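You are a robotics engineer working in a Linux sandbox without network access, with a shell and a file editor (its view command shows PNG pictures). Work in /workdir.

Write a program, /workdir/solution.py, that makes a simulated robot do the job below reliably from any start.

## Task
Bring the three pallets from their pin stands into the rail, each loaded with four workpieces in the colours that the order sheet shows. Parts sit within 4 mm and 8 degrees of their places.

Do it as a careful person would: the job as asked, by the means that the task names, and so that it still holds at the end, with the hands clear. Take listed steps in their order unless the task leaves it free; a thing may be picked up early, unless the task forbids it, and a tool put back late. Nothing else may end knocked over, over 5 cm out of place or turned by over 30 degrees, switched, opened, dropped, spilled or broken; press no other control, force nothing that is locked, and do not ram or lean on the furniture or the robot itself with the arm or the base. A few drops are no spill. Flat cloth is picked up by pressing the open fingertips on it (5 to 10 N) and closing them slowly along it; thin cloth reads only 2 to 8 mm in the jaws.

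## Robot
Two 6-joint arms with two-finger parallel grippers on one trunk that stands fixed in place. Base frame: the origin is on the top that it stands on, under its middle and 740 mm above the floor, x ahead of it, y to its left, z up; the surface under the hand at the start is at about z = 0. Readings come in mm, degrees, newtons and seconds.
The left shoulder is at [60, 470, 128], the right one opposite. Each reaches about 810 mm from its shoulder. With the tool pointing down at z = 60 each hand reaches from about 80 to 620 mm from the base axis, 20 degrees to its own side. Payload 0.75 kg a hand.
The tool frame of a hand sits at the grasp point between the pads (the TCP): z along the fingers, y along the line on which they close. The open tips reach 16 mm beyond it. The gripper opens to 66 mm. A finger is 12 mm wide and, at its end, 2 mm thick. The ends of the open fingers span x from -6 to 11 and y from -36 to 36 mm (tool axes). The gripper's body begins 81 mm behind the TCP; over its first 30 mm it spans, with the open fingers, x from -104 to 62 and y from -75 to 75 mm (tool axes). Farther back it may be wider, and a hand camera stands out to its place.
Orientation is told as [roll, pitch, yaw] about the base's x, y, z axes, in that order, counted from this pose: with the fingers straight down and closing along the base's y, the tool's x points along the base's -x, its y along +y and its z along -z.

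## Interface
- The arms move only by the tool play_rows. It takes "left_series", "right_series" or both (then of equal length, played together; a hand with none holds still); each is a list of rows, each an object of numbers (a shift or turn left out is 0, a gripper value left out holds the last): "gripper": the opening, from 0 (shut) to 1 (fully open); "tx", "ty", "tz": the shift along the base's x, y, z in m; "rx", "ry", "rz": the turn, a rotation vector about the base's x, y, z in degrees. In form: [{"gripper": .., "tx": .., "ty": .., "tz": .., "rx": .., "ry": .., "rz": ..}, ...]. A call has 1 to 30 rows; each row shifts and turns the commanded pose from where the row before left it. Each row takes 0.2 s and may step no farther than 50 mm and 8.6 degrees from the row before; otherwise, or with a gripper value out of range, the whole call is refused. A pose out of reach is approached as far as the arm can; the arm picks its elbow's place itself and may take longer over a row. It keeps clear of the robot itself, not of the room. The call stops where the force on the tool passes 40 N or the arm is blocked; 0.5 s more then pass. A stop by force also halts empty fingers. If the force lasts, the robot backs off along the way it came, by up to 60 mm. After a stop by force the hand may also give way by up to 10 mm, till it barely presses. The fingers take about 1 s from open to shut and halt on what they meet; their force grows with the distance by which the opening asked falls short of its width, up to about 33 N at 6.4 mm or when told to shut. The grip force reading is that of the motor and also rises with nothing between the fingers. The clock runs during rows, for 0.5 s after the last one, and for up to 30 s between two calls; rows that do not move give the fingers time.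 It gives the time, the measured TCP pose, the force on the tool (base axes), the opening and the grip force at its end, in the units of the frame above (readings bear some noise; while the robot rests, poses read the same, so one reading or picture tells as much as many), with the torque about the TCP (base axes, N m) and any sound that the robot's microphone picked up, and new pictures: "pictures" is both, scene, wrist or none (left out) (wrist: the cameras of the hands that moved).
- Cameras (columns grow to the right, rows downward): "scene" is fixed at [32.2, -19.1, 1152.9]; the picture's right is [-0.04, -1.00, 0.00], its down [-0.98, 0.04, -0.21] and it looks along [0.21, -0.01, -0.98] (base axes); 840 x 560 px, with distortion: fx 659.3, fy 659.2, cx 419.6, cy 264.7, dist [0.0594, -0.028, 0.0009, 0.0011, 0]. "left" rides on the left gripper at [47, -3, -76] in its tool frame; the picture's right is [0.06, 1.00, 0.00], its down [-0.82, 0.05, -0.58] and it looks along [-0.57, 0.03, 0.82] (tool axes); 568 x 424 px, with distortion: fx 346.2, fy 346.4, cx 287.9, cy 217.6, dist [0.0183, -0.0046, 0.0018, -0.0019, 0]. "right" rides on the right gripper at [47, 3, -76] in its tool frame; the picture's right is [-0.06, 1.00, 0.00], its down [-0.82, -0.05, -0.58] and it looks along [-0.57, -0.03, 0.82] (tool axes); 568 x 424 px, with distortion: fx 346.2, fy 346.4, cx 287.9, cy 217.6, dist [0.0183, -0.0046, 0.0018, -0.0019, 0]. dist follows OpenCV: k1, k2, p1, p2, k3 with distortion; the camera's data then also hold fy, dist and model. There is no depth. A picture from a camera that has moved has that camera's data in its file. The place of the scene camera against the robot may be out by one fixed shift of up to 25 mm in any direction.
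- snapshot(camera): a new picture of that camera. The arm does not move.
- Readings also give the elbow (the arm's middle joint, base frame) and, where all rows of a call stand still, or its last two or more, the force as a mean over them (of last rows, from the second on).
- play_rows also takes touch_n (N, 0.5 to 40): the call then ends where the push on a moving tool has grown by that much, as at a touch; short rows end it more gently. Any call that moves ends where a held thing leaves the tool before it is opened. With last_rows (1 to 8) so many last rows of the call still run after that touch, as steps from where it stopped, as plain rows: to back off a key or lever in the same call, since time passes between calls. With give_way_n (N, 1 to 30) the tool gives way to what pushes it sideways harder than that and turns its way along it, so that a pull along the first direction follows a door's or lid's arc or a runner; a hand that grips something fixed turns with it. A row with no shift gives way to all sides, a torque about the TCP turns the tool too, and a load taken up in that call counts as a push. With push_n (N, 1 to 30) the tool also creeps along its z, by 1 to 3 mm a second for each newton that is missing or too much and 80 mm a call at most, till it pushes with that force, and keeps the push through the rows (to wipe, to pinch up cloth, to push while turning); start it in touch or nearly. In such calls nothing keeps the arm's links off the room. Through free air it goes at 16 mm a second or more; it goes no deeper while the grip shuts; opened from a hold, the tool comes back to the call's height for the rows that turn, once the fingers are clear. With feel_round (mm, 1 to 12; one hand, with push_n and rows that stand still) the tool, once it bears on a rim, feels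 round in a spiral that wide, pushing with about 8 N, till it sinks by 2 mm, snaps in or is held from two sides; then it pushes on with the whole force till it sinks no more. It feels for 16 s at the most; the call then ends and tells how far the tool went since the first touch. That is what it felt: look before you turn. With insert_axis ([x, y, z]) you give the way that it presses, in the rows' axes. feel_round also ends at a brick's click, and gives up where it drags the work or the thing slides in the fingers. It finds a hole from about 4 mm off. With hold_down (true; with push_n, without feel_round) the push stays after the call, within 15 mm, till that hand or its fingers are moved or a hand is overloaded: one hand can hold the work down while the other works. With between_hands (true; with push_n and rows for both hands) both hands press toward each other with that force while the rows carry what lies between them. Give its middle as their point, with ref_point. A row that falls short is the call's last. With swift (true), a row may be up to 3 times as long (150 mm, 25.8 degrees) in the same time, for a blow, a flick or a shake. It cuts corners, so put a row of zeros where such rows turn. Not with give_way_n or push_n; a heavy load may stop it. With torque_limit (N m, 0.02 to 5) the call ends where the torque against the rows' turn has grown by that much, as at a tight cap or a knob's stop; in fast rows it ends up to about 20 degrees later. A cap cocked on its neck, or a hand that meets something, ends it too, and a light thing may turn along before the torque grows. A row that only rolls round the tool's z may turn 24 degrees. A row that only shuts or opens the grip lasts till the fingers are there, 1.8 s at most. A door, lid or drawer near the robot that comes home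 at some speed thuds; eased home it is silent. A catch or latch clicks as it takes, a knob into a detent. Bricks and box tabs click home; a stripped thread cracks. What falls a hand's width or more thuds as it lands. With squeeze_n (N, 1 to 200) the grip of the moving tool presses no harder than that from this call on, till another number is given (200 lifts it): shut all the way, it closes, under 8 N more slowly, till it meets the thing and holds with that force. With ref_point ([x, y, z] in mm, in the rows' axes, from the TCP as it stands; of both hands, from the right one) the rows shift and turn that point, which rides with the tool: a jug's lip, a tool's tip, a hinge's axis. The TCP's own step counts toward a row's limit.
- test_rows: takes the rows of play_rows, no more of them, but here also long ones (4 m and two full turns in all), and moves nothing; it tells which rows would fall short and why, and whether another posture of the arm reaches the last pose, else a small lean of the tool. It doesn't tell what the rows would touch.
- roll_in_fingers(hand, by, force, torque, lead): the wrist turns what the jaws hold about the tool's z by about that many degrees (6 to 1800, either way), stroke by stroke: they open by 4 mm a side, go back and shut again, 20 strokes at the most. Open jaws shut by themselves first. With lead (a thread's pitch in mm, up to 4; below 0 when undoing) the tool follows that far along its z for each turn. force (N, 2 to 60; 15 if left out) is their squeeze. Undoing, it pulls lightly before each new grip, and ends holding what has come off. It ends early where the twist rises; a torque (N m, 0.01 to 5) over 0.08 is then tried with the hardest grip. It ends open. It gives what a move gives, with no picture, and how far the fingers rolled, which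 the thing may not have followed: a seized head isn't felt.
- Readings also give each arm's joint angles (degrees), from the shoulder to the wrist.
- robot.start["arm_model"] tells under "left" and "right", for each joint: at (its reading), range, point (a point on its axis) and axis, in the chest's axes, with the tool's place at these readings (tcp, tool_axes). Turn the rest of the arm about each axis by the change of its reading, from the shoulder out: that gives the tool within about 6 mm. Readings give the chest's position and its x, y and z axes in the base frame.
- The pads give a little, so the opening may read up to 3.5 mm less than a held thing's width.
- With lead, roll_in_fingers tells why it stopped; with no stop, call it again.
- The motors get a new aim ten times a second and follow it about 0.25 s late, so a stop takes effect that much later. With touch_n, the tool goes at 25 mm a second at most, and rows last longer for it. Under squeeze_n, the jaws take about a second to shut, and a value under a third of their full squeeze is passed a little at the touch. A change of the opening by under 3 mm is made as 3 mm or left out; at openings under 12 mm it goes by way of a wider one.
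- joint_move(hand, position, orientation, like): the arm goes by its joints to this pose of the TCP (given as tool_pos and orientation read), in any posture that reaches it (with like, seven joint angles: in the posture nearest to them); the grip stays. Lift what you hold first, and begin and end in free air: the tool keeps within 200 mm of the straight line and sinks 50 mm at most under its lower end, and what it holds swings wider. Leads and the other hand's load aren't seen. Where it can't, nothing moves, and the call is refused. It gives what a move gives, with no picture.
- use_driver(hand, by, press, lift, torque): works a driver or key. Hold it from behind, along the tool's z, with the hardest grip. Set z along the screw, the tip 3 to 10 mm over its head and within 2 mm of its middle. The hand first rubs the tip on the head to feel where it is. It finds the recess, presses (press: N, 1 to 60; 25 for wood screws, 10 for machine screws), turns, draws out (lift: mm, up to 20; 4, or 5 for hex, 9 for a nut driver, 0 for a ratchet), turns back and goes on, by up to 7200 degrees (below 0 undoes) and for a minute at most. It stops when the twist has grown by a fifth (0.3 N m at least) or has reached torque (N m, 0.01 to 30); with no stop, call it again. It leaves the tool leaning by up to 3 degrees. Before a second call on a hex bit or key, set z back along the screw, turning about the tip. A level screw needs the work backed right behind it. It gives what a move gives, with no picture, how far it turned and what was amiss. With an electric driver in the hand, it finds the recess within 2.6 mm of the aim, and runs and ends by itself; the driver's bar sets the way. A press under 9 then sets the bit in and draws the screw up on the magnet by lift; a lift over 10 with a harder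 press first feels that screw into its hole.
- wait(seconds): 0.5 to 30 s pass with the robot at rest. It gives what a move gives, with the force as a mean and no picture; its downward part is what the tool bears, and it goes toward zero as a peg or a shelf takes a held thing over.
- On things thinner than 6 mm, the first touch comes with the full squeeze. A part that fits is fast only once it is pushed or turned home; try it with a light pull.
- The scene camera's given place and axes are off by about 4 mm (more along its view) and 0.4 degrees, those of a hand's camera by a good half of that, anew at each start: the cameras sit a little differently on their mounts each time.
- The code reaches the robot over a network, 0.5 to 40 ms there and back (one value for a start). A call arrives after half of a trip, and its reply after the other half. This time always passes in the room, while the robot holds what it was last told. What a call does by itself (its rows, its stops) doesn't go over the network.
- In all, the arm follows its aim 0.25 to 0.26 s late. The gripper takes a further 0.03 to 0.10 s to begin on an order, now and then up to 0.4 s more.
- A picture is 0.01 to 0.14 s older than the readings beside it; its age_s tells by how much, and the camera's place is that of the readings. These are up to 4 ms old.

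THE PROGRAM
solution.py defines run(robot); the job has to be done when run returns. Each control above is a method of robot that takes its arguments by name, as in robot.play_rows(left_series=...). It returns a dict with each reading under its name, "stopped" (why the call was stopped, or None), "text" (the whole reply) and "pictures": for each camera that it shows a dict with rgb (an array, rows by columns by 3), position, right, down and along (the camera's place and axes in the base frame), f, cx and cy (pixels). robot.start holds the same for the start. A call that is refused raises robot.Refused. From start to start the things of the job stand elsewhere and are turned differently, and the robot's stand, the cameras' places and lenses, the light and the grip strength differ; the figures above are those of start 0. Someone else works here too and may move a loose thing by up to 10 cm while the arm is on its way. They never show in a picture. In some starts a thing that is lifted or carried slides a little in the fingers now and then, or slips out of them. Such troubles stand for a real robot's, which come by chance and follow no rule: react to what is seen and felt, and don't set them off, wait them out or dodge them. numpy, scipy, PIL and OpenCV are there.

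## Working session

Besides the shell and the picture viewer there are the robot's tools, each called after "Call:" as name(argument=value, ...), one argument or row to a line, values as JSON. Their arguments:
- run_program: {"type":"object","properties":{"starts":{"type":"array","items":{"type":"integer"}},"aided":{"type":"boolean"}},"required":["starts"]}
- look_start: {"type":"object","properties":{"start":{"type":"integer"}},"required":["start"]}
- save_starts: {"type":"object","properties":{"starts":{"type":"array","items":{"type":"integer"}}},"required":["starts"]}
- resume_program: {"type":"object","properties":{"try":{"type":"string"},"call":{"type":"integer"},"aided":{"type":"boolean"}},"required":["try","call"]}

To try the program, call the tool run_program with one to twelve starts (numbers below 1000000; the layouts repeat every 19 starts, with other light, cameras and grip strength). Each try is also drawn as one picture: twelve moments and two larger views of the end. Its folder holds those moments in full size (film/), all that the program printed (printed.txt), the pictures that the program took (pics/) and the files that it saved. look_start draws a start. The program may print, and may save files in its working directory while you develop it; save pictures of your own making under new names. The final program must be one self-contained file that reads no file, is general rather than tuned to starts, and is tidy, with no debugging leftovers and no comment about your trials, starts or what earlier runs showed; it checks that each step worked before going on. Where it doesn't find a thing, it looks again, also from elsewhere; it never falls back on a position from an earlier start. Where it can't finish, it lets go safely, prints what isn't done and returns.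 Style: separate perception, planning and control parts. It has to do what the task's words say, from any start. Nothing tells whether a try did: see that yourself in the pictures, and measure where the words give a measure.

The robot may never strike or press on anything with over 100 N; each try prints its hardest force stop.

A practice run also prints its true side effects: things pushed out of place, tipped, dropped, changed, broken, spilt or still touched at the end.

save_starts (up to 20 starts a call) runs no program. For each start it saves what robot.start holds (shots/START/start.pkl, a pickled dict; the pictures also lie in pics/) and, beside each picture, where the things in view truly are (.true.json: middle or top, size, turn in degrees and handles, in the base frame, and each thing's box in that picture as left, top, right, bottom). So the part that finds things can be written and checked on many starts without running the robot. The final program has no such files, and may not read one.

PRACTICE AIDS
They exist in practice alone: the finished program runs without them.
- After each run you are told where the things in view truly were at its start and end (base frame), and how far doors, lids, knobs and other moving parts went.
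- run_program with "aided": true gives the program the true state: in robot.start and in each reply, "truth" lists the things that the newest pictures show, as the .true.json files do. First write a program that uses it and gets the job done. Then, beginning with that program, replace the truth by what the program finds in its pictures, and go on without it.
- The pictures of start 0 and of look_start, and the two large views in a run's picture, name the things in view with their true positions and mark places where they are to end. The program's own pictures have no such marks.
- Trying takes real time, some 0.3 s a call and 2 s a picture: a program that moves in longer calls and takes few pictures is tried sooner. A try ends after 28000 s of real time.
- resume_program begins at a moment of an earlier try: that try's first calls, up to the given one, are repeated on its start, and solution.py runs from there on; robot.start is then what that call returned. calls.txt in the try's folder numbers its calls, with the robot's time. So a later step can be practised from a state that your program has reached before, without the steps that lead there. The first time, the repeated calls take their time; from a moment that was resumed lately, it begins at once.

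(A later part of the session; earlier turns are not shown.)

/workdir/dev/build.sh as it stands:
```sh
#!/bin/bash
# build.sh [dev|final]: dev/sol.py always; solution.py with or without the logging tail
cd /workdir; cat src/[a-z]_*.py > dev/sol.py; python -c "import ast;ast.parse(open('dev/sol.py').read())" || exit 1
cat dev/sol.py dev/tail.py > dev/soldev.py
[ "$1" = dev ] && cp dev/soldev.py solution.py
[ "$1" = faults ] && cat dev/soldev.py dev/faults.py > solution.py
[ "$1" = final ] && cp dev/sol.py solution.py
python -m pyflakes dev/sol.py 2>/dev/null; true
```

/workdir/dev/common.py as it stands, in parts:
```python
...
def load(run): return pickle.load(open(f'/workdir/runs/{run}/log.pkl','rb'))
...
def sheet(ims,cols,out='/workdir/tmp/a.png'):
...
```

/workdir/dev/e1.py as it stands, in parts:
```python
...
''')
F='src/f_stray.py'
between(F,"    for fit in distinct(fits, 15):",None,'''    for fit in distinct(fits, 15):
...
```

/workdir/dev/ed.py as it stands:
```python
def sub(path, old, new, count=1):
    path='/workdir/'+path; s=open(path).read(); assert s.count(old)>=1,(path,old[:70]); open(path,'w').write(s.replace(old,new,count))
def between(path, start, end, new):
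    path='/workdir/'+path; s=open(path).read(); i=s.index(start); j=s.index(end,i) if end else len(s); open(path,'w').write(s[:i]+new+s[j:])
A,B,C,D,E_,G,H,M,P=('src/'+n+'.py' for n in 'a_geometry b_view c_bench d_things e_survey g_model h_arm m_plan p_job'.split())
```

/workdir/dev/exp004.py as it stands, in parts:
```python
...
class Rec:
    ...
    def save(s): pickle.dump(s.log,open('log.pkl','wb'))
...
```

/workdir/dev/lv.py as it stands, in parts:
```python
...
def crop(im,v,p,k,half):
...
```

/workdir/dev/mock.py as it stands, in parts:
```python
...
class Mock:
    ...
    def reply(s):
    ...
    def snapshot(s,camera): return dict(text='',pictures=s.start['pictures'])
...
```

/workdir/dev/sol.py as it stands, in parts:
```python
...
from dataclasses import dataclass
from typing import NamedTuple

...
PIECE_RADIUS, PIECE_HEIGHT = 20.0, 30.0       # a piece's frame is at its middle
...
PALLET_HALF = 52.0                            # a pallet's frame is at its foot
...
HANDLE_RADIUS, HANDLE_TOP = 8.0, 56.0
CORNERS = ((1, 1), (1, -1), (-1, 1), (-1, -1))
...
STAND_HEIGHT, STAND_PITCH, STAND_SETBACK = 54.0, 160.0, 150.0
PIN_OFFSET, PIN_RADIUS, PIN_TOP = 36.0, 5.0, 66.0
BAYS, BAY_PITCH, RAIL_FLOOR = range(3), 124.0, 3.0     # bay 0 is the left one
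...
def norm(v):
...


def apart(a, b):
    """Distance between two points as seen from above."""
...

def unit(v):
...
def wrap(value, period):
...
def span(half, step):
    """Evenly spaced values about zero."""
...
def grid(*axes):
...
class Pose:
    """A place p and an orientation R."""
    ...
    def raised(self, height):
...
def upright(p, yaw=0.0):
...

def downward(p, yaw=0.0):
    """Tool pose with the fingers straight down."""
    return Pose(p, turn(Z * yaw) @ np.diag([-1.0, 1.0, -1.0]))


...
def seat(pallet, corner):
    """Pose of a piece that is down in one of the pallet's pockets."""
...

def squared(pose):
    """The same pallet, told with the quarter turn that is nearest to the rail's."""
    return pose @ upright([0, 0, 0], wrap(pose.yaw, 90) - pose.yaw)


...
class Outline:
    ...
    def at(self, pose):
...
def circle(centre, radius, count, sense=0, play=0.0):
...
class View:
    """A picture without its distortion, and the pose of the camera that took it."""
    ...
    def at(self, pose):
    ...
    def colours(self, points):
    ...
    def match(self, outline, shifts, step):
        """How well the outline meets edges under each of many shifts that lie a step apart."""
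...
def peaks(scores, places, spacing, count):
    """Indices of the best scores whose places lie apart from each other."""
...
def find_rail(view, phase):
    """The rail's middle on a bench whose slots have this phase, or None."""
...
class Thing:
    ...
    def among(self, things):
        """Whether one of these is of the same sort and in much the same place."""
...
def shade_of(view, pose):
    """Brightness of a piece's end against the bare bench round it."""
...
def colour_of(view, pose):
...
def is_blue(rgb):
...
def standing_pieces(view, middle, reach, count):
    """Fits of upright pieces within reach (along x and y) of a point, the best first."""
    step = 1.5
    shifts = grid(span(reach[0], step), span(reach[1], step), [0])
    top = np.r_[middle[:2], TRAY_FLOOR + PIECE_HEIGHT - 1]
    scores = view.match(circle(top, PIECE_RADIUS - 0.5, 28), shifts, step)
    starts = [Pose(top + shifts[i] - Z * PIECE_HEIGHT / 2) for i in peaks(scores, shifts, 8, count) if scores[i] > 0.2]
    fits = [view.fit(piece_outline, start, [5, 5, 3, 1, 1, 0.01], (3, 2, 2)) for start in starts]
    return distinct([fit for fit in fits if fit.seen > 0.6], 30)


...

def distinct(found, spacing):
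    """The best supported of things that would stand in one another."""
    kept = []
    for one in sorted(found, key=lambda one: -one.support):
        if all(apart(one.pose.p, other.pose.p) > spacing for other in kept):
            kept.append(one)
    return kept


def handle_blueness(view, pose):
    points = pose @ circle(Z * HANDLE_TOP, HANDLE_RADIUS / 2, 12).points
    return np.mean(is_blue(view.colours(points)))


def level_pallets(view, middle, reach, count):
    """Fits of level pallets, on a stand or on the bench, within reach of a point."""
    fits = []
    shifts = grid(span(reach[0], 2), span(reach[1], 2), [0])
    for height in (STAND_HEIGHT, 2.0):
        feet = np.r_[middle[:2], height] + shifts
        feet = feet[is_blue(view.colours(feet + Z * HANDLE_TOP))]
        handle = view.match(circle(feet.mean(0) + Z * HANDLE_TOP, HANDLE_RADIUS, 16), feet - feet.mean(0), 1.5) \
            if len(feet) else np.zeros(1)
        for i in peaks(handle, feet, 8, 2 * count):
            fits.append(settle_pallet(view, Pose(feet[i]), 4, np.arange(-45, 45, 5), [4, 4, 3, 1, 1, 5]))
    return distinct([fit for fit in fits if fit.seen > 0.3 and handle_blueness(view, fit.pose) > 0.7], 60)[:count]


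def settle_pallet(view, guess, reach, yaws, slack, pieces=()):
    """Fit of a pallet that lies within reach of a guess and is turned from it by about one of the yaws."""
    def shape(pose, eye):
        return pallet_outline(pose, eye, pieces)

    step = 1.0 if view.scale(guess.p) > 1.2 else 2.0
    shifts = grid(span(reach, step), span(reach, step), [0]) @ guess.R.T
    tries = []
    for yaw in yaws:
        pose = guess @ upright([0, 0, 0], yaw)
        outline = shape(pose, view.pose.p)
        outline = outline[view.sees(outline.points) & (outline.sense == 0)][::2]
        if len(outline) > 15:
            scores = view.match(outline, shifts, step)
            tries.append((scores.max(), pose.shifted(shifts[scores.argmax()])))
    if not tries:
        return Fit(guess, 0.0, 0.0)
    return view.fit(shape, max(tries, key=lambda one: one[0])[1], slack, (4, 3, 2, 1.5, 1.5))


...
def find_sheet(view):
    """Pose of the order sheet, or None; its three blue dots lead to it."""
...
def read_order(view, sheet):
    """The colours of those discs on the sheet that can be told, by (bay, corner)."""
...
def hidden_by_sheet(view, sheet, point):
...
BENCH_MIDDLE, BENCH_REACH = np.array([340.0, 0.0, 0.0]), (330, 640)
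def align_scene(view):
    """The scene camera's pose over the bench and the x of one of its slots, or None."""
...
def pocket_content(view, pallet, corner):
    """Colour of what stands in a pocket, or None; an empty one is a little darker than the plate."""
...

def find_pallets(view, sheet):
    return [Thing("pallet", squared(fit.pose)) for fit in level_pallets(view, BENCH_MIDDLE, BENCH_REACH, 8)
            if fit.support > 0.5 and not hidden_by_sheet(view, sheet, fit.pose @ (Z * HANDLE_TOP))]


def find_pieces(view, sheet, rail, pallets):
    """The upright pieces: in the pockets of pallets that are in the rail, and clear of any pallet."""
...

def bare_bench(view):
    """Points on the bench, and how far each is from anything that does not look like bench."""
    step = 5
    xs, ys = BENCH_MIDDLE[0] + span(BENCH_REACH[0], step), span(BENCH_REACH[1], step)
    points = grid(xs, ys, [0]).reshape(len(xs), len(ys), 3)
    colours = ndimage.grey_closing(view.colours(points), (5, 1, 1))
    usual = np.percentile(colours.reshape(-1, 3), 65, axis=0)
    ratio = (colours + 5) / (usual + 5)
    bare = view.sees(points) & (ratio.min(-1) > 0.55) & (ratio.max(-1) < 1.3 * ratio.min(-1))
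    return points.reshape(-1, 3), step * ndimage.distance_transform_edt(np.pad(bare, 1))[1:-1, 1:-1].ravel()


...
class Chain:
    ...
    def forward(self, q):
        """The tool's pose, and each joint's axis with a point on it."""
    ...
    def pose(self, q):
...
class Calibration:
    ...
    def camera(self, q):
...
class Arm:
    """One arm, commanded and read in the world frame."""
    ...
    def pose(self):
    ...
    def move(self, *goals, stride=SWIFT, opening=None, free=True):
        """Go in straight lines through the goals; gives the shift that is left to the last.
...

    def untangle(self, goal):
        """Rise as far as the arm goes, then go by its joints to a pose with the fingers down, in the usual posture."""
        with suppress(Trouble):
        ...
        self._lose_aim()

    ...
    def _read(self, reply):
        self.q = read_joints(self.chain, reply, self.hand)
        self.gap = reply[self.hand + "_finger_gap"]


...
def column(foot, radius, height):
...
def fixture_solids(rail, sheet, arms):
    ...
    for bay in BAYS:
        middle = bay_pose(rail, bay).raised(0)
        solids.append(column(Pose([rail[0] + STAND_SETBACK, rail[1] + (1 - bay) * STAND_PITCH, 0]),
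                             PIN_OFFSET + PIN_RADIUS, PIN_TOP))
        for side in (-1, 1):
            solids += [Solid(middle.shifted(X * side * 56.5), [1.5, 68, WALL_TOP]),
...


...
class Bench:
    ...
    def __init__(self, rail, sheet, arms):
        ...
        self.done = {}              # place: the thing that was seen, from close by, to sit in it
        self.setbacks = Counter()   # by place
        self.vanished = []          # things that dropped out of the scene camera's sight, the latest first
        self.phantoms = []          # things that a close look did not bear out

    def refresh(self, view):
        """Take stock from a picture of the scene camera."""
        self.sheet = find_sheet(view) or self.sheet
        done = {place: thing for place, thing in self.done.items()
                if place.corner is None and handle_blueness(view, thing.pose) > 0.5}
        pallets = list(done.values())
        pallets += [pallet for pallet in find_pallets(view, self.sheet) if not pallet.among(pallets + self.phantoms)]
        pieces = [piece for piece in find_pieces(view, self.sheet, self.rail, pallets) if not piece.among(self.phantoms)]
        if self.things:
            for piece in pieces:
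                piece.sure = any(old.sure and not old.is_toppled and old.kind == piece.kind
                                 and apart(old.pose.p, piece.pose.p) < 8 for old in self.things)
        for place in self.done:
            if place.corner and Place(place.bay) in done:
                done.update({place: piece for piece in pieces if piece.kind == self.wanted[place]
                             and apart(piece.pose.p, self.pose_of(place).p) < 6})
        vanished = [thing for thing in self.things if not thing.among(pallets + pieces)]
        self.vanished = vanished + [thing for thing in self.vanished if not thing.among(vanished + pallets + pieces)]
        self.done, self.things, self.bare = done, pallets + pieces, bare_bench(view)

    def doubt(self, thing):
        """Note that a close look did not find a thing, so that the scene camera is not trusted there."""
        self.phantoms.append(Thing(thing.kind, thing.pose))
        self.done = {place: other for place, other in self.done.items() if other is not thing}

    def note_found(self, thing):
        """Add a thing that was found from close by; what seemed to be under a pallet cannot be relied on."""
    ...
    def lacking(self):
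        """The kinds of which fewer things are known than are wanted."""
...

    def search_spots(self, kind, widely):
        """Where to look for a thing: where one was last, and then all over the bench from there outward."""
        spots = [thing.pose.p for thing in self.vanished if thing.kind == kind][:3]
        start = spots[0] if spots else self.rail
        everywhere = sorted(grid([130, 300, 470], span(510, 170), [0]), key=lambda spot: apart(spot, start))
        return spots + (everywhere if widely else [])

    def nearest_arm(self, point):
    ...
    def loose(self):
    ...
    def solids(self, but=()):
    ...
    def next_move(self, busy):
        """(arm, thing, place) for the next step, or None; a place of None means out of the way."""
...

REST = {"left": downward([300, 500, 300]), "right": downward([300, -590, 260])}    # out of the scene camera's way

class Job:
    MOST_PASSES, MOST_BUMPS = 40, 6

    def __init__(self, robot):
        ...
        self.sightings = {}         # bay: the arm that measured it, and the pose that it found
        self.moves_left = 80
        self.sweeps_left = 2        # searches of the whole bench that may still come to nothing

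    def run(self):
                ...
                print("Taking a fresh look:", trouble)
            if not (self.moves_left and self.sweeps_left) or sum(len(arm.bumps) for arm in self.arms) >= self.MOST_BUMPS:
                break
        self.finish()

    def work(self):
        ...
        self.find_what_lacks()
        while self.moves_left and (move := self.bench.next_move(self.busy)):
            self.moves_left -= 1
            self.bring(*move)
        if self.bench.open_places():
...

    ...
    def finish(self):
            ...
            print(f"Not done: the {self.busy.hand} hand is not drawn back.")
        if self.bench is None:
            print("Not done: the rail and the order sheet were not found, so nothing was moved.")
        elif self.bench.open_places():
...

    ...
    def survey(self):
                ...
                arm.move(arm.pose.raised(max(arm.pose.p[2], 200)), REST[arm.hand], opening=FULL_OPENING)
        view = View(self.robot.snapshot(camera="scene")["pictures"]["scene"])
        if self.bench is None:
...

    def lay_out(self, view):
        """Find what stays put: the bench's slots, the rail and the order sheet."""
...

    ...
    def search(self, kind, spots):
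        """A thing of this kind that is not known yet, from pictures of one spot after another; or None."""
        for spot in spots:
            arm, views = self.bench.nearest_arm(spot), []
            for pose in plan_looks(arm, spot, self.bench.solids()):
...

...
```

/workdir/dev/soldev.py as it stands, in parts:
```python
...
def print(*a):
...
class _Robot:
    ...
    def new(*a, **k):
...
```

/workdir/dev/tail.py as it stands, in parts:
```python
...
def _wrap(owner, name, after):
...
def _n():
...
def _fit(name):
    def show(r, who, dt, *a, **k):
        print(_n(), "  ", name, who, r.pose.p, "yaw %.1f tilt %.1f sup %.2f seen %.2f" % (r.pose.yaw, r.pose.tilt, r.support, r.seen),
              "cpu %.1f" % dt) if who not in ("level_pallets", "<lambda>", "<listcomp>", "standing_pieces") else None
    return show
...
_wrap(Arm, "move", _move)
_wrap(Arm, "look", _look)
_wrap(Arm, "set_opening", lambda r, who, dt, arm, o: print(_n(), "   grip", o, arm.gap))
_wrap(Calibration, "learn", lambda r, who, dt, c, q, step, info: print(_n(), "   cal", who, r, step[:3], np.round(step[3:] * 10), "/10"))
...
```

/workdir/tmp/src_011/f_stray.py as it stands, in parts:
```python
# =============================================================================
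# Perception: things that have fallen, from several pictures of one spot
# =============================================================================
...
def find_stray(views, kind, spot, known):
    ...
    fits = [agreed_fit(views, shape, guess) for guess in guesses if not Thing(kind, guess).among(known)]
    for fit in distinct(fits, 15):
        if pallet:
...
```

View /workdir/tmp/a.png

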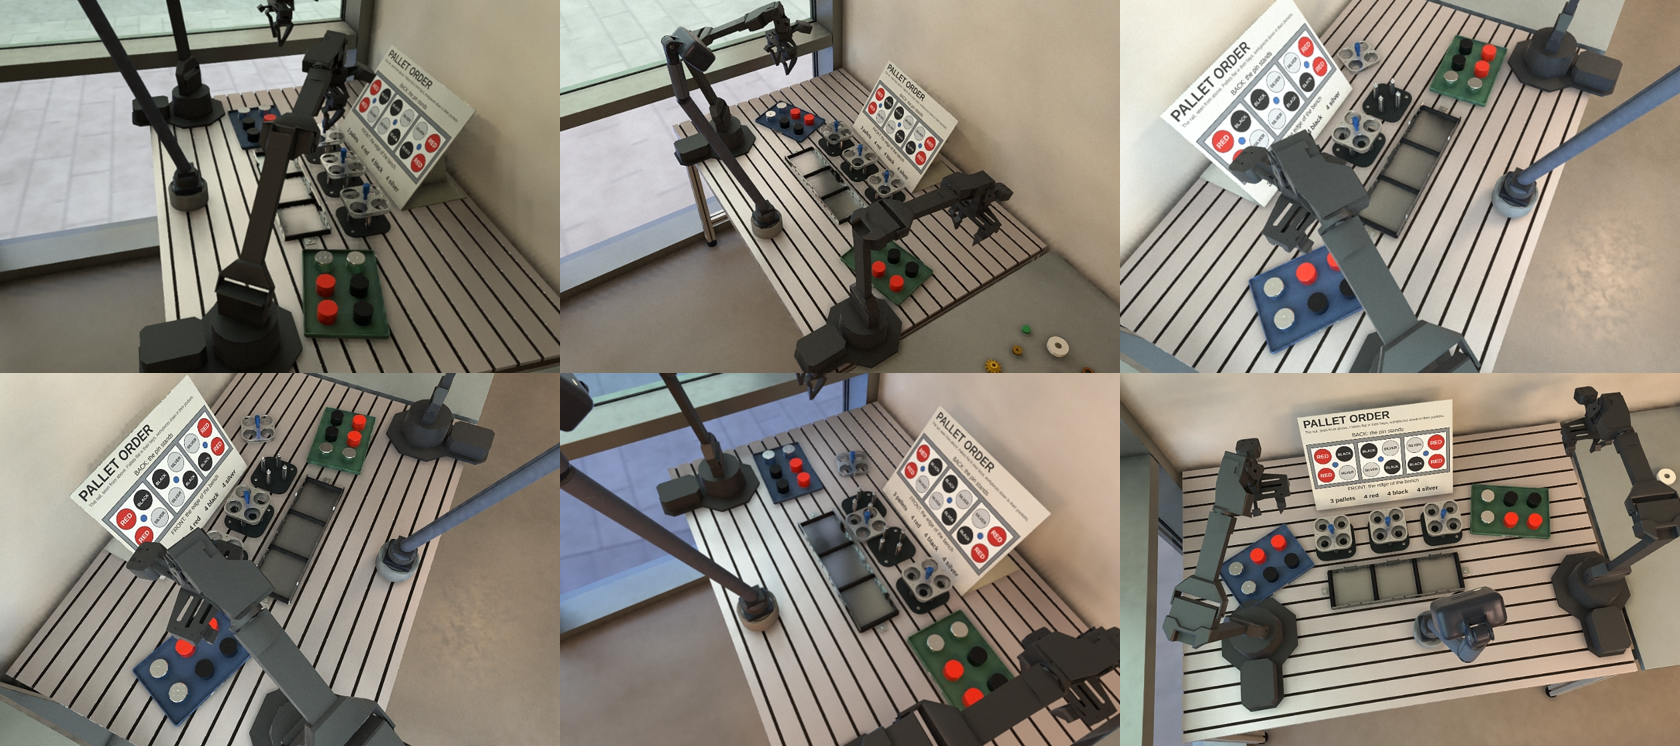

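```bash
cd /workdir; cat > dev/t62.py <<'E'
import pickle,sys,json,glob
sys.path.insert(0,'/workdir/dev')
from sol import *
np.set_printoptions(precision=0,suppress=True,linewidth=200)
RAIL={0:(260,75),1:(210,75),5:(260,75),7:(260,-25),8:(160,75),14:(260,75),16:(260,75)}
ORDER=dict(zip([(b,c) for b in BAYS for c in CORNERS],'rbrsbssbsrbr'))
def check(tag,pic,T,n):
    v=View(pic); al=align_scene(v)
    if al is None: return print(tag,'NO ALIGN')
    v=v.at(al[0]); rail=find_rail(v,al[1]); sheet=find_sheet(v); tr=np.array([*RAIL.get(n%19,(260,25)),3.])
    if rail is None or sheet is None: return print(tag,'rail',rail,'sheet',sheet and sheet.p)
    off=rail-tr; msg=[]
    if norm(off)>28: msg.append(f'RAIL {off}'); off=np.r_[wrap(off[0],50),wrap(off[1],124),0]; rail=tr+off
    o=read_order(v,sheet); bad=[k for k in o if o[k][0]!=ORDER[k]]
    if bad or len(o)<12: msg.append(f'order {len(o)} bad {len(bad)}')
    try: pal=find_pallets(v,sheet,rail)
    except TypeError: pal=find_pallets(v,sheet)
    pcs=find_pieces(v,sheet,rail,pal)
    TT=[(t['name'].split()[1],np.array(t['centre'])-Z*28*('pallet' in t['name'])) for t in T if 'pallet' in t['name'] or 'workpiece' in t['name']]
    used=set(); worst=0
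    for f in pal+pcs:
        d=[norm(f.pose.p-off-p) for k,p in TT]; j=int(np.argmin(d))
        if d[j]>13: msg.append(f'FALSE {f.kind} {f.pose.p-off}')
        else:
            used.add(j); worst=max(worst,d[j])
            if TT[j][0]!=f.kind: msg.append(f'COLOUR {TT[j][0]}->{f.kind} {shade_of(v,f.pose):.2f}')
    print(tag,len(pal),len(pcs),'worst %.0f'%worst,*msg,*[f'miss {k}{p}' for j,(k,p) in enumerate(TT) if j not in used][:4])
if __name__=='__main__':
  for n in eval(sys.argv[1]):
    if isinstance(n,str):
        L=pickle.load(open(f'/workdir/runs/{n}/log.pkl','rb'))
        for i in [i for i,l in enumerate(L) if l[0]=='snapshot'][:2]: check(f'{n}[{i}]',L[i][2]['pictures']['scene'],L[i][2].get('truth') or json.load(open(f'/workdir/shots/{int(n.split("start")[1])%19}/pics/000_scene.true.json'))['things'],int(n.split('start')[1]))
        continue
    s=pickle.load(open(f'/workdir/shots/{n}/start.pkl','rb'))
    check(n,s['pictures']['scene'],json.load(open(f'/workdir/shots/{n}/pics/000_scene.true.json'))['things'],n)
E
cd dev; (python t62.py "[20,21,22,23,24,26,27,28,31,32,'016_start26']" > ../tmp/o1 & python t62.py "[34,35,36,37,39,40,41,42,43,44,13]" > ../tmp/o2; wait); cat ../tmp/o1 ../tmp/o2 | cut -c1-260
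```

```text
20 3 12 worst 2
21 3 12 worst 2
22 3 12 worst 3
23 3 12 worst 2
24 3 12 worst 2
26 4 11 worst 5 FALSE pallet [438.  43.   2.] FALSE pallet [ 436. -130.    5.] miss pallet[410. 135.  54.] miss red[292. 250.  19.]
27 3 12 worst 1
28 3 12 worst 2
31 2 10 worst 3 miss pallet[410.  25.  54.] miss silver[361. 493.  19.]
32 2 10 worst 3 order 11 bad 0 miss pallet[410. 185.  54.] miss red[295. 324.  19.] miss black[239. 366.  19.]
016_start26[3] 3 12 worst 3 RAIL [   1. -112.    0.] order 9 bad 0 FALSE pallet [438. 212.   3.] FALSE pallet [ 437. -128.    4.] FALSE black [216. 287.  18.] miss pallet[410. 135.  54.] miss pallet[410. -25.  54.] miss black[222. 249.  19.]
016_start26[15] 2 12 worst 2 RAIL [   1. -112.    0.] order 10 bad 0 FALSE pallet [438. 213.   3.] FALSE pallet [ 435. -131.    6.] FALSE black [216. 286.  18.] miss pallet[410. 135.  54.] miss pallet[410. -25.  54.] miss pallet[ 410. -185.   54.] miss black[2
34 3 12 worst 3
35 3 11 worst 3 miss silver[389. 498.  19.]
36 3 11 worst 3 miss black[ 418. -416.   19.]
37 3 12 worst 3
39 3 12 worst 2
40 3 11 worst 2 miss silver[328. 470.  19.]
41 3 12 worst 2
42 3 12 worst 2
43 5 14 worst 6 FALSE pallet [442. 120.   3.] FALSE pallet [442. 286.   3.] FALSE red [343. 433.  19.] FALSE black [307. 341.  19.] FALSE black [280. 406.  18.] FALSE red [369. 369.  19.]
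44 2 11 worst 4 miss pallet[410. 185.  54.] miss red[349. 351.  19.]
13 3 10 worst 4 miss black[ 291. -416.   19.] miss red[ 221. -421.   19.]
```

```bash
cd /workdir; cat > dev/t63.py <<'E'
from t62 import *
import sol
old=sol.distinct
def show(found,*a):
    if sys._getframe(1).f_code.co_name=='level_pallets': print('   ',*[f'{f.pose.p} s{f.support:.2f} y{f.pose.yaw:.0f};' for f in sorted(found,key=lambda f:-f.support)[:12]])
    else: print('    pieces',*[f'{f.support:.2f}' for f in old(found,*a)[:20]])
    return old(found,*a)
sol.distinct=show
for n in (26,43,31):
    s=pickle.load(open(f'/workdir/shots/{n}/start.pkl','rb'))
    check(n,s['pictures']['scene'],json.load(open(f'/workdir/shots/{n}/pics/000_scene.true.json'))['things'],n)
L=pickle.load(open('/workdir/runs/016_start26/log.pkl','rb')); pickle.dump((L[3][2]['pictures']['scene'],L[3][2]['truth']),open('/workdir/tmp/s26.pkl','wb'))
check('r26',L[3][2]['pictures']['scene'],L[3][2]['truth'],26)
E
cd dev; python t63.py | cut -c1-420; cd ..; python - <<'E'
from PIL import Image
W=Image.new('RGB',(1500,560)); W.paste(Image.open('shots/31/pics/000_scene.png'),(0,0)); W.paste(Image.open('shots/43/pics/000_scene.png').crop((270,130,600,410)).resize((660,560),Image.BICUBIC),(840,0)); W.save('tmp/a.png')
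E
```

```text
    [ 411. -175.   54.] s0.77 y0; [410. -18.  55.] s0.70 y0; [411. -15.  53.] s0.69 y0; [438.  55.   2.] s0.58 y1; [438.  55.   2.] s0.58 y1; [ 437. -118.    5.] s0.56 y0; [ 437. -116.    4.] s0.55 y0; [ 407. -180.   57.] s0.45 y-5; [ 405. -190.   56.] s0.42 y-2; [ 433. -128.    3.] s0.35 y-18; [201. 319.   1.] s0.22 y8; [197. 314.   1.] s0.20 y8;
    pieces 0.97 0.91 0.85 0.84 0.84 0.84 0.83 0.83 0.82 0.75 0.74 0.71 0.63 0.63 0.61 0.56 0.55 0.55 0.55 0.54
26 4 11 worst 5 FALSE pallet [438.  43.   2.] FALSE pallet [ 436. -130.    5.] miss pallet[410. 135.  54.] miss red[292. 250.  19.]
    [398. -95.  54.] s0.72 y0; [396. -98.  58.] s0.72 y-0; [431. -55.   3.] s0.69 y-0; [397.  63.  57.] s0.66 y0; [429. -58.   6.] s0.65 y0; [432. 112.   3.] s0.65 y0; [398.  65.  55.] s0.64 y0; [398. 224.  55.] s0.58 y0; [431. 278.   3.] s0.54 y0; [282. 449.   3.] s0.38 y-2; [255. 387.  55.] s0.38 y-0; [427. 270.   2.] s0.37 y-16;
    pieces 0.98 0.95 0.93 0.93 0.92 0.90 0.90 0.89 0.86 0.84 0.75 0.75 0.74 0.72 0.69 0.66 0.66 0.63 0.63 0.62
43 5 14 worst 6 FALSE pallet [442. 120.   3.] FALSE pallet [442. 286.   3.] FALSE red [343. 433.  19.] FALSE black [307. 341.  19.] FALSE black [280. 406.  18.] FALSE red [369. 369.  19.]
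    [ 415. -140.   55.] s0.85 y0; [ 414. -140.   56.] s0.84 y0; [ 434. -133.    7.] s0.73 y0; [ 434. -133.    6.] s0.73 y0; [415. 180.  54.] s0.63 y0; [415. 180.  54.] s0.63 y0; [415. 180.  54.] s0.63 y0; [434. 200.   5.] s0.60 y-0; [435. 201.   3.] s0.60 y-0; [436. 201.   2.] s0.58 y-0; [437.  34.   3.] s0.40 y-1; [415.  20.  54.] s0.40 y0;
    pieces 0.98 0.95 0.94 0.93 0.92 0.89 0.86 0.86 0.82 0.68 0.66 0.59 0.59 0.57 0.56 0.55 0.54 0.53 0.52 0.52
31 2 10 worst 3 miss pallet[410.  25.  54.] miss silver[361. 493.  19.]
    [ 411. -175.   54.] s0.71 y0; [438. 224.   3.] s0.59 y1; [439. 225.   3.] s0.59 y1; [ 437. -116.    4.] s0.53 y1; [ 437. -118.    5.] s0.52 y0; [437. 218.   4.] s0.45 y8; [ 404. -191.   56.] s0.40 y-3; [407. 135.  57.] s0.38 y-9; [ 407. -180.   55.] s0.36 y-8; [ 433. -129.    3.] s0.34 y-19;
    pieces 1.00 0.95 0.91 0.90 0.89 0.87 0.85 0.83 0.82 0.77 0.72 0.71 0.68 0.66 0.64 0.60 0.59 0.54 0.52 0.48
r26 3 12 worst 3 RAIL [   1. -112.    0.] order 9 bad 0 FALSE pallet [438. 212.   3.] FALSE pallet [ 437. -128.    4.] FALSE black [216. 287.  18.] miss pallet[410. 135.  54.] miss pallet[410. -25.  54.] miss black[222. 249.  19.]
```

View /workdir/tmp/a.png

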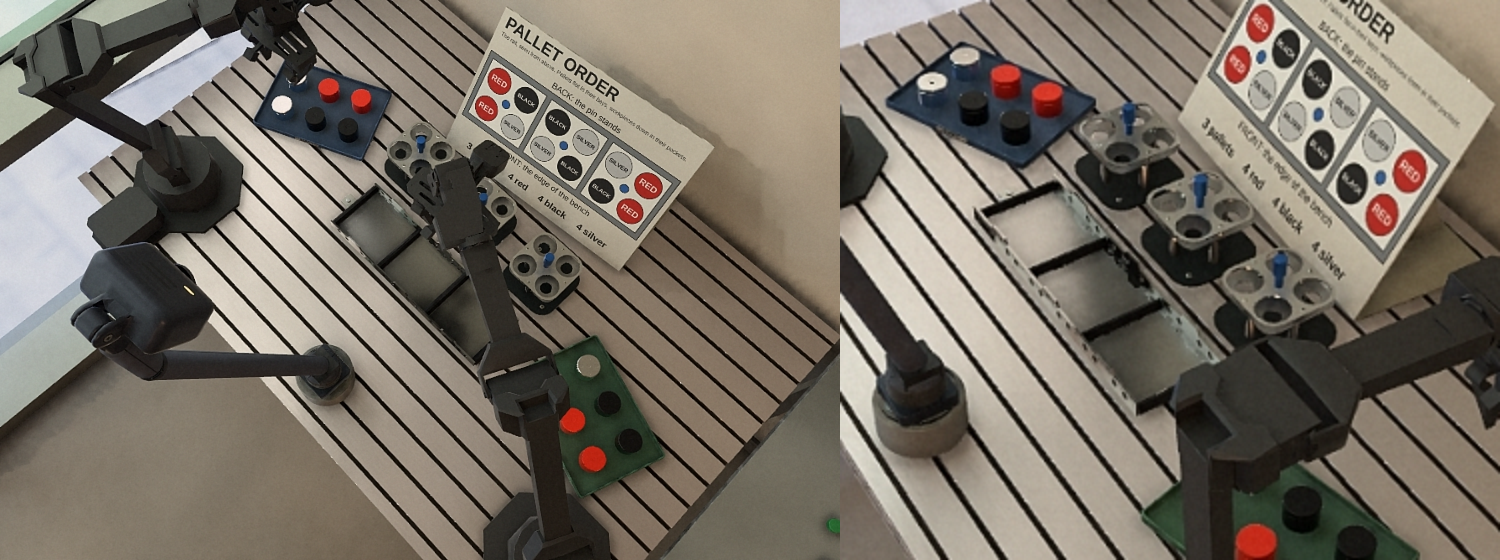

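```bash
cd /workdir; cp -r src tmp/src_016; cat > tmp/e4.py <<'E'
import sys; sys.path.insert(0,'/workdir/dev')
from ed import *
sub(A,'''def squared(pose):''','''def stand_pose(rail, bay):
    """Pose of a pallet on the stand behind a bay."""
    return Pose([rail[0] + STAND_SETBACK, rail[1] + (1 - bay) * STAND_PITCH, STAND_HEIGHT])


def squared(pose):''')
sub(M,'''        solids.append(column(Pose([rail[0] + STAND_SETBACK, rail[1] + (1 - bay) * STAND_PITCH, 0]),
                             PIN_OFFSET + PIN_RADIUS, PIN_TOP))
''','''        solids.append(column(stand_pose(rail, bay).raised(0), PIN_OFFSET + PIN_RADIUS, PIN_TOP))
''')
# perception
sub(D,"    return distinct([fit for fit in fits if fit.seen > 0.6], 30)","    return distinct(best_first(fit for fit in fits if fit.seen > 0.6), view, 28)")
between(D,"def distinct(","def handle_blueness",'''def best_first(fits):
    return sorted(fits, key=lambda fit: -fit.support)


def distinct(fits, view, spacing):
    """The fits, without those that lie much in line with an earlier one as seen from a camera."""
    kept = []
    for fit in fits:
        ray = unit(fit.pose.p - view.pose.p)
        if all(norm(np.cross(other.pose.p - fit.pose.p, ray)) > spacing for other in kept):
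            kept.append(fit)
    return kept


''')
between(D,"def level_pallets(","def settle_pallet",'''def handle_feet(view, middle, reach, count):
    """Where on the bench, within reach (along x and y) of a point, a pallet's blue handle might stand."""
    feet = np.r_[middle[:2], 2] + grid(span(reach[0], 2), span(reach[1], 2), [0])
    feet = feet[is_blue(view.colours(feet + Z * HANDLE_TOP))]
    if not len(feet):
        return []
    scores = view.match(circle(feet.mean(0) + Z * HANDLE_TOP, HANDLE_RADIUS, 16), feet - feet.mean(0), 1.5)
    return feet[peaks(scores, feet, 8, count)]


''')
between(E_,"def find_pallets(","def bare_bench",'''def find_pallets(view, sheet, rail):
    """The level pallets; stands and bays go first, as one on a stand looks much like one on the bench behind it."""
    slack = [4, 4, 3, 1, 1, 5]
    fits = [settle_pallet(view, place(rail, bay), 6, span(5, 5), slack)
            for place in (stand_pose, bay_pose) for bay in BAYS]
    fits += best_first(settle_pallet(view, Pose(foot), 6, np.arange(-45, 45, 5), slack)
                       for foot in handle_feet(view, BENCH_MIDDLE, BENCH_REACH, 24))
    fits = [fit for fit in fits if fit.support > 0.48 and fit.seen > 0.3 and handle_blueness(view, fit.pose) > 0.7
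            and not hidden_by_sheet(view, sheet, fit.pose @ (Z * HANDLE_TOP))]
    return [Thing("pallet", squared(fit.pose)) for fit in distinct(fits, view, 45)]


def find_pieces(view, sheet, pallets):
    """The upright pieces that are clear of any pallet."""
    return [Thing(colour_of(view, fit.pose), fit.pose) for fit in standing_pieces(view, BENCH_MIDDLE, BENCH_REACH, 70)
            if fit.support > 0.6 and not hidden_by_sheet(view, sheet, fit.pose.p + Z * PIECE_HEIGHT / 2)
            and all(apart(fit.pose.p, pallet.pose.p) > PALLET_HALF + 15 for pallet in pallets)]


def find_pocketed(view, rail, pallets):
    """The pieces that seem to be in the pockets of those pallets that are in the rail."""
    in_rail = [pallet for pallet in pallets if any(norm(pallet.pose.p - bay_pose(rail, bay).p) < 12 for bay in BAYS)]
    return [Thing(colour, seat(pallet.pose, corner)) for pallet in in_rail for corner in CORNERS
            if (colour := pocket_content(view, pallet.pose, corner))]


''')
sub('src/f_stray.py',"for fit in distinct(fits, 15):","for fit in distinct(best_first(fits), views[0], 15):")
# planning
sub(M,"        self.setbacks = Counter()   # by place\n","        self.rechecked = set()      # places that the scene camera has had checked again\n        self.setbacks = Counter()   # by place\n")
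between(M,"    def refresh(","    def doubt(",'''    def refresh(self, view):
        """Take stock from a picture of the scene camera; what is in place is only checked again where that disagrees."""
        self.sheet, self.bare = find_sheet(view) or self.sheet, bare_bench(view)
        before, self.things = self.things, list(self.done.values())
        self.note_seen(find_pallets(view, self.sheet, self.rail))
        pallets = [thing for thing in self.things if thing.is_pallet]
        self.note_seen(find_pieces(view, self.sheet, pallets))
        pocketed = find_pocketed(view, self.rail, pallets)
        self.note_seen([piece for piece in pocketed if piece.kind in self.lacking()])
        for piece in self.loose():
            piece.sure = piece.is_pallet or not before or any(
                old.sure and not old.is_toppled and old.kind == piece.kind and apart(old.pose.p, piece.pose.p) < 8
                for old in before)
        for place, thing in list(self.done.items()):
            shown = (handle_blueness(view, thing.pose) > 0.5 if thing.is_pallet
                     else thing.among([piece for piece in pocketed if piece.kind == thing.kind]))
            if not shown and place not in self.rechecked:
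                self.rechecked.add(place)
                del self.done[place]
        vanished = [thing for thing in before if not thing.among(self.things)]
        self.vanished = vanished + [thing for thing in self.vanished if not thing.among(vanished + self.things)]

    def note_seen(self, things):
        self.things += [thing for thing in things if not thing.among(self.things + self.phantoms)]

''')
between(M,"    def search_spots(","        start = spots[0]",'''    def search_spots(self, kind, widely):
        """Where to look for a thing: where one was last or ought to be, and then all over the bench from there outward."""
        spots = [thing.pose.p for thing in self.vanished if thing.kind == kind][:3]
        if kind == "pallet":
            spots += [stand_pose(self.rail, bay).p for bay in BAYS
                      if not Thing(kind, stand_pose(self.rail, bay)).among(self.things + self.vanished)]
''')
sub(M,'''# =============================================================================
# Planning: what goes where''','''def plan_swing(arm, eye):
    """How far to swing a resting arm back about its base, so that it hides little of the bench from an eye."""
    rays = unit(grid(np.arange(160, 540, 30), span(480, 30), [30]) - eye)
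    tool, _, joints = arm.chain.forward(arm.q)
    links = np.linspace(joints[1:], [*joints[2:], tool.p], 10).reshape(-1, 3)

    def cost(degrees):
        sights = swung(arm.shoulder, degrees) @ links - eye
        return np.mean(norm(np.cross(sights[:, None], rays)).min(0) < 60) + 0.0003 * abs(degrees)

    return min(range(0, -131, -10), key=cost)


# =============================================================================
# Planning: what goes where''')
sub(A,'''def downward(p''','''def swung(pivot, degrees):
    """The motion that turns everything about the upright line through a point."""
    return upright(pivot, degrees) @ Pose(-pivot)


def downward(p''')
sub(H,'''    def untangle(''','''    def swing_to(self, heading):
        """Turn the whole arm, as it is, until its first joint reads so much."""
        turns = np.linspace(0, heading - self.q[0], 6)[1:]
        if abs(turns[-1]) > 5:
            self.move(*[swung(self.shoulder, degrees) @ self.pose for degrees in turns], free=False)

    def untangle(''')
sub(H,'''        self.gap = reply[self.hand + "_finger_gap"]''','''        self.gap, self.clock = reply[self.hand + "_finger_gap"], reply["t"]''')
between(P,"        view = View(self.robot.snapshot(","        if self.bench is None:\n            self.lay_out","        view = self.scene_picture()\n")
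sub(P,'''    def lay_out(''','''    def scene_picture(self):
        """What the scene camera shows while the arms are swung out of its way."""
        eye = np.array(self.robot.start["pictures"]["scene"]["position"], float)
        headings = {arm: arm.q[0] for arm in self.arms}
        try:
            for arm, heading in headings.items():
                arm.swing_to(heading + plan_swing(arm, eye))
            return View(self.robot.snapshot(camera="scene")["pictures"]["scene"])
        finally:
            for arm, heading in headings.items():
                arm.swing_to(heading)

    def lay_out(''')
sub(P,"    MOST_PASSES, MOST_BUMPS = 40, 6\n","    MOST_PASSES, MOST_BUMPS, MOST_SECONDS = 40, 6, 2000\n")
sub(P,"        self.moves_left = 80\n","")
sub(P,'''            if not (self.moves_left and self.sweeps_left) or sum(len(arm.bumps) for arm in self.arms) >= self.MOST_BUMPS:
                break
        self.finish()
''','''            if not self.may_go_on():
                break
        self.finish()

    def may_go_on(self):
        return (self.sweeps_left > 0 and sum(len(arm.bumps) for arm in self.arms) < self.MOST_BUMPS
                and max(arm.clock for arm in self.arms) < self.MOST_SECONDS)
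''')
sub(P,'''        while self.moves_left and (move := self.bench.next_move(self.busy)):
            self.moves_left -= 1
''','''        while self.may_go_on() and (move := self.bench.next_move(self.busy)):
''')
sub(P,'''        for spot in spots:
            arm, views''','''        for spot in takewhile(lambda _: self.may_go_on(), spots):
            arm, views''')
sub(A,"from typing import","from itertools import takewhile\nfrom typing import")
sub(P,"    # out of the scene camera's way","")
sub('dev/t62.py',"pcs=find_pieces(v,sheet,rail,pal)","pcs=find_pieces(v,sheet,pal)")
sub('dev/tail.py','''if who not in ("level_pallets",''','''if who not in ("<genexpr>", "find_pallets",''')
sub('dev/tail.py','''_wrap(Arm, "look", _look)''','''_wrap(Arm, "look", _look)
_wrap(globals(), "plan_swing", lambda r, who, dt, arm, eye: r and print(_n(), "SWING", arm.hand, r, eye))''')
E
python tmp/e4.py; dev/build.sh dev; cd dev; cat > t64.py <<'E'
from t62 import *
out=[]
for f in sorted(glob.glob('/workdir/shots/*/start.pkl')+glob.glob('/workdir/shots/0/start.pkl')):
    s=pickle.load(open(f,'rb')); eye=np.array(s['pictures']['scene']['position']); r=[]
    for h in('left','right'):
        a=Arm(type('R',(),dict(start=s)),h); a.q=a.calibration.joints(REST[h],a.chain.home); r.append(plan_swing(a,eye))
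    if any(r): print(f.split('/')[3],eye,r)
E
python t64.py; (python t62.py "list(range(0,19))+['016_start26']" > ../tmp/o1 & python t62.py "[20,21,22,23,24,26,27,28,31,32,34,35,36,37,39,40,41,42,43,44]" > ../tmp/o2; wait); cat ../tmp/o1 ../tmp/o2 | grep -vE "^[0-9]+ 3 12 worst [0-4]$" | cut -c1-200
```

```text
13 [  29. -480.  932.] [0, -30]
26 [  -24. -1081.   852.] [0, -80]
32 [ 31. 546. 910.] [-110, 0]
36 [ -25. -473.  946.] [0, -30]
43 [ -394. -1066.  1314.] [0, -110]
44 [ 59. 547. 946.] [-110, 0]
2 2 7 worst 3 order 11 bad 0 miss pallet[ 410. -135.   54.] miss silver[ 254. -275.   19.] miss red[ 188. -349.   19.]
6 3 11 worst 2 miss silver[398. 482.  19.]
7 2 9 worst 2 miss pallet[410. -25.  54.] miss silver[ 266. -318.   19.] miss red[ 230. -453.   19.] miss red[ 248. -385.   19.]
13 3 10 worst 3 miss black[ 291. -416.   19.] miss red[ 221. -421.   19.]
14 3 12 worst 2 order 11 bad 0
016_start26[3] 2 13 worst 3 RAIL [   1. -112.    0.] order 9 bad 0 FALSE pallet [436. 208.   6.] FALSE silver [ 402. -118.   19.] FALSE black [432. -75.  18.] miss pallet[410. 135.  54.] miss pallet[4
016_start26[15] 2 11 worst 2 RAIL [   1. -112.    0.] order 10 bad 0 FALSE pallet [438. 213.   3.] FALSE pallet [ 436. -128.    3.] miss pallet[410. 135.  54.] miss pallet[410. -25.  54.] miss pallet[
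26 2 13 worst 2 FALSE silver [ 402. -118.   18.] FALSE silver [403.  48.  19.] miss pallet[410. 135.  54.] miss red[292. 250.  19.]
31 2 10 worst 3 miss pallet[410.  25.  54.] miss silver[361. 493.  19.]
32 2 10 worst 3 order 11 bad 0 miss pallet[410. 185.  54.] miss red[295. 324.  19.] miss black[239. 366.  19.]
35 3 11 worst 3 miss silver[389. 498.  19.]
36 3 11 worst 3 miss black[ 418. -416.   19.]
40 3 11 worst 2 miss silver[328. 470.  19.]
43 3 10 worst 5
44 2 11 worst 4 miss pallet[410. 185.  54.] miss red[349. 351.  19.]
```

```bash
cd /workdir; ls; ls src dev runs | head -150; wc -l src/*.py solution.py; cat dev/build.sh
```

```text
dev
pics
runs
shots
solution.py
src
start0
tmp
dev:
ar.sh
build.sh
cams.py
common.py
ds.py
e1.py
ed.py
ev.sh
ex.py
exp004.py
explore_head.py
faults.py
fliptest.py
groove.py
hs.py
jmtest.py
kin.py
lib0.py
lk.py
lv.py
mock.py
mont.py
plot.py
replay.py
rp.py
sol.py
soldev.py
t1.py
t10.py
t11.py
t12.py
t13.py
t14.py
t15.py
t16.py
t2.py
t20.py
t21.py
t22.py
t23.py
t24.py
t25.py
t26.py
t27.py
t28.py
t3.py
t30.py
t31.py
t32.py
t33.py
t34.py
t4.py
t40.py
t41.py
t42.py
t43.py
t44.py
t45.py
t46.py
t47.py
t48.py
t5.py
t6.py
t60.py
t61.py
t62.py
t63.py
t64.py
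t7.py
t8.py
t9.py
tail.py
txt.py

runs:
002_start17
003_start0
004_start0
005_start1
005_start5
006_start0
006_start14
006_start6
007_start0
007_start14
007_start6
008_start0
009_start1
009_start13
009_start17
009_start2
009_start4
009_start7
009_start8
010_start0
010_start13
010_start4
011_start19
011_start30
013_start38
014_start10
014_start11
014_start9
015_start29
015_start49
015_start57
016_start25
016_start26
016_start33

src:
a_geometry.py
b_view.py
c_bench.py
d_things.py
e_survey.py
f_stray.py
g_model.py
h_arm.py
m_plan.py
p_job.py
   205 src/a_geometry.py
   210 src/b_view.py
   143 src/c_bench.py
   260 src/d_things.py
    58 src/e_survey.py
    82 src/f_stray.py
   142 src/g_model.py
   181 src/h_arm.py
   407 src/m_plan.py
   415 src/p_job.py
  2218 solution.py
  4321 total
#!/bin/bash
# build.sh [dev|final]: dev/sol.py always; solution.py with or without the logging tail
cd /workdir; cat src/[a-z]_*.py > dev/sol.py; python -c "import ast;ast.parse(open('dev/sol.py').read())" || exit 1
cat dev/sol.py dev/tail.py > dev/soldev.py
[ "$1" = dev ] && cp dev/soldev.py solution.py
[ "$1" = faults ] && cat dev/soldev.py dev/faults.py > solution.py
[ "$1" = final ] && cp dev/sol.py solution.py
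python -m pyflakes dev/sol.py 2>/dev/null; true
```

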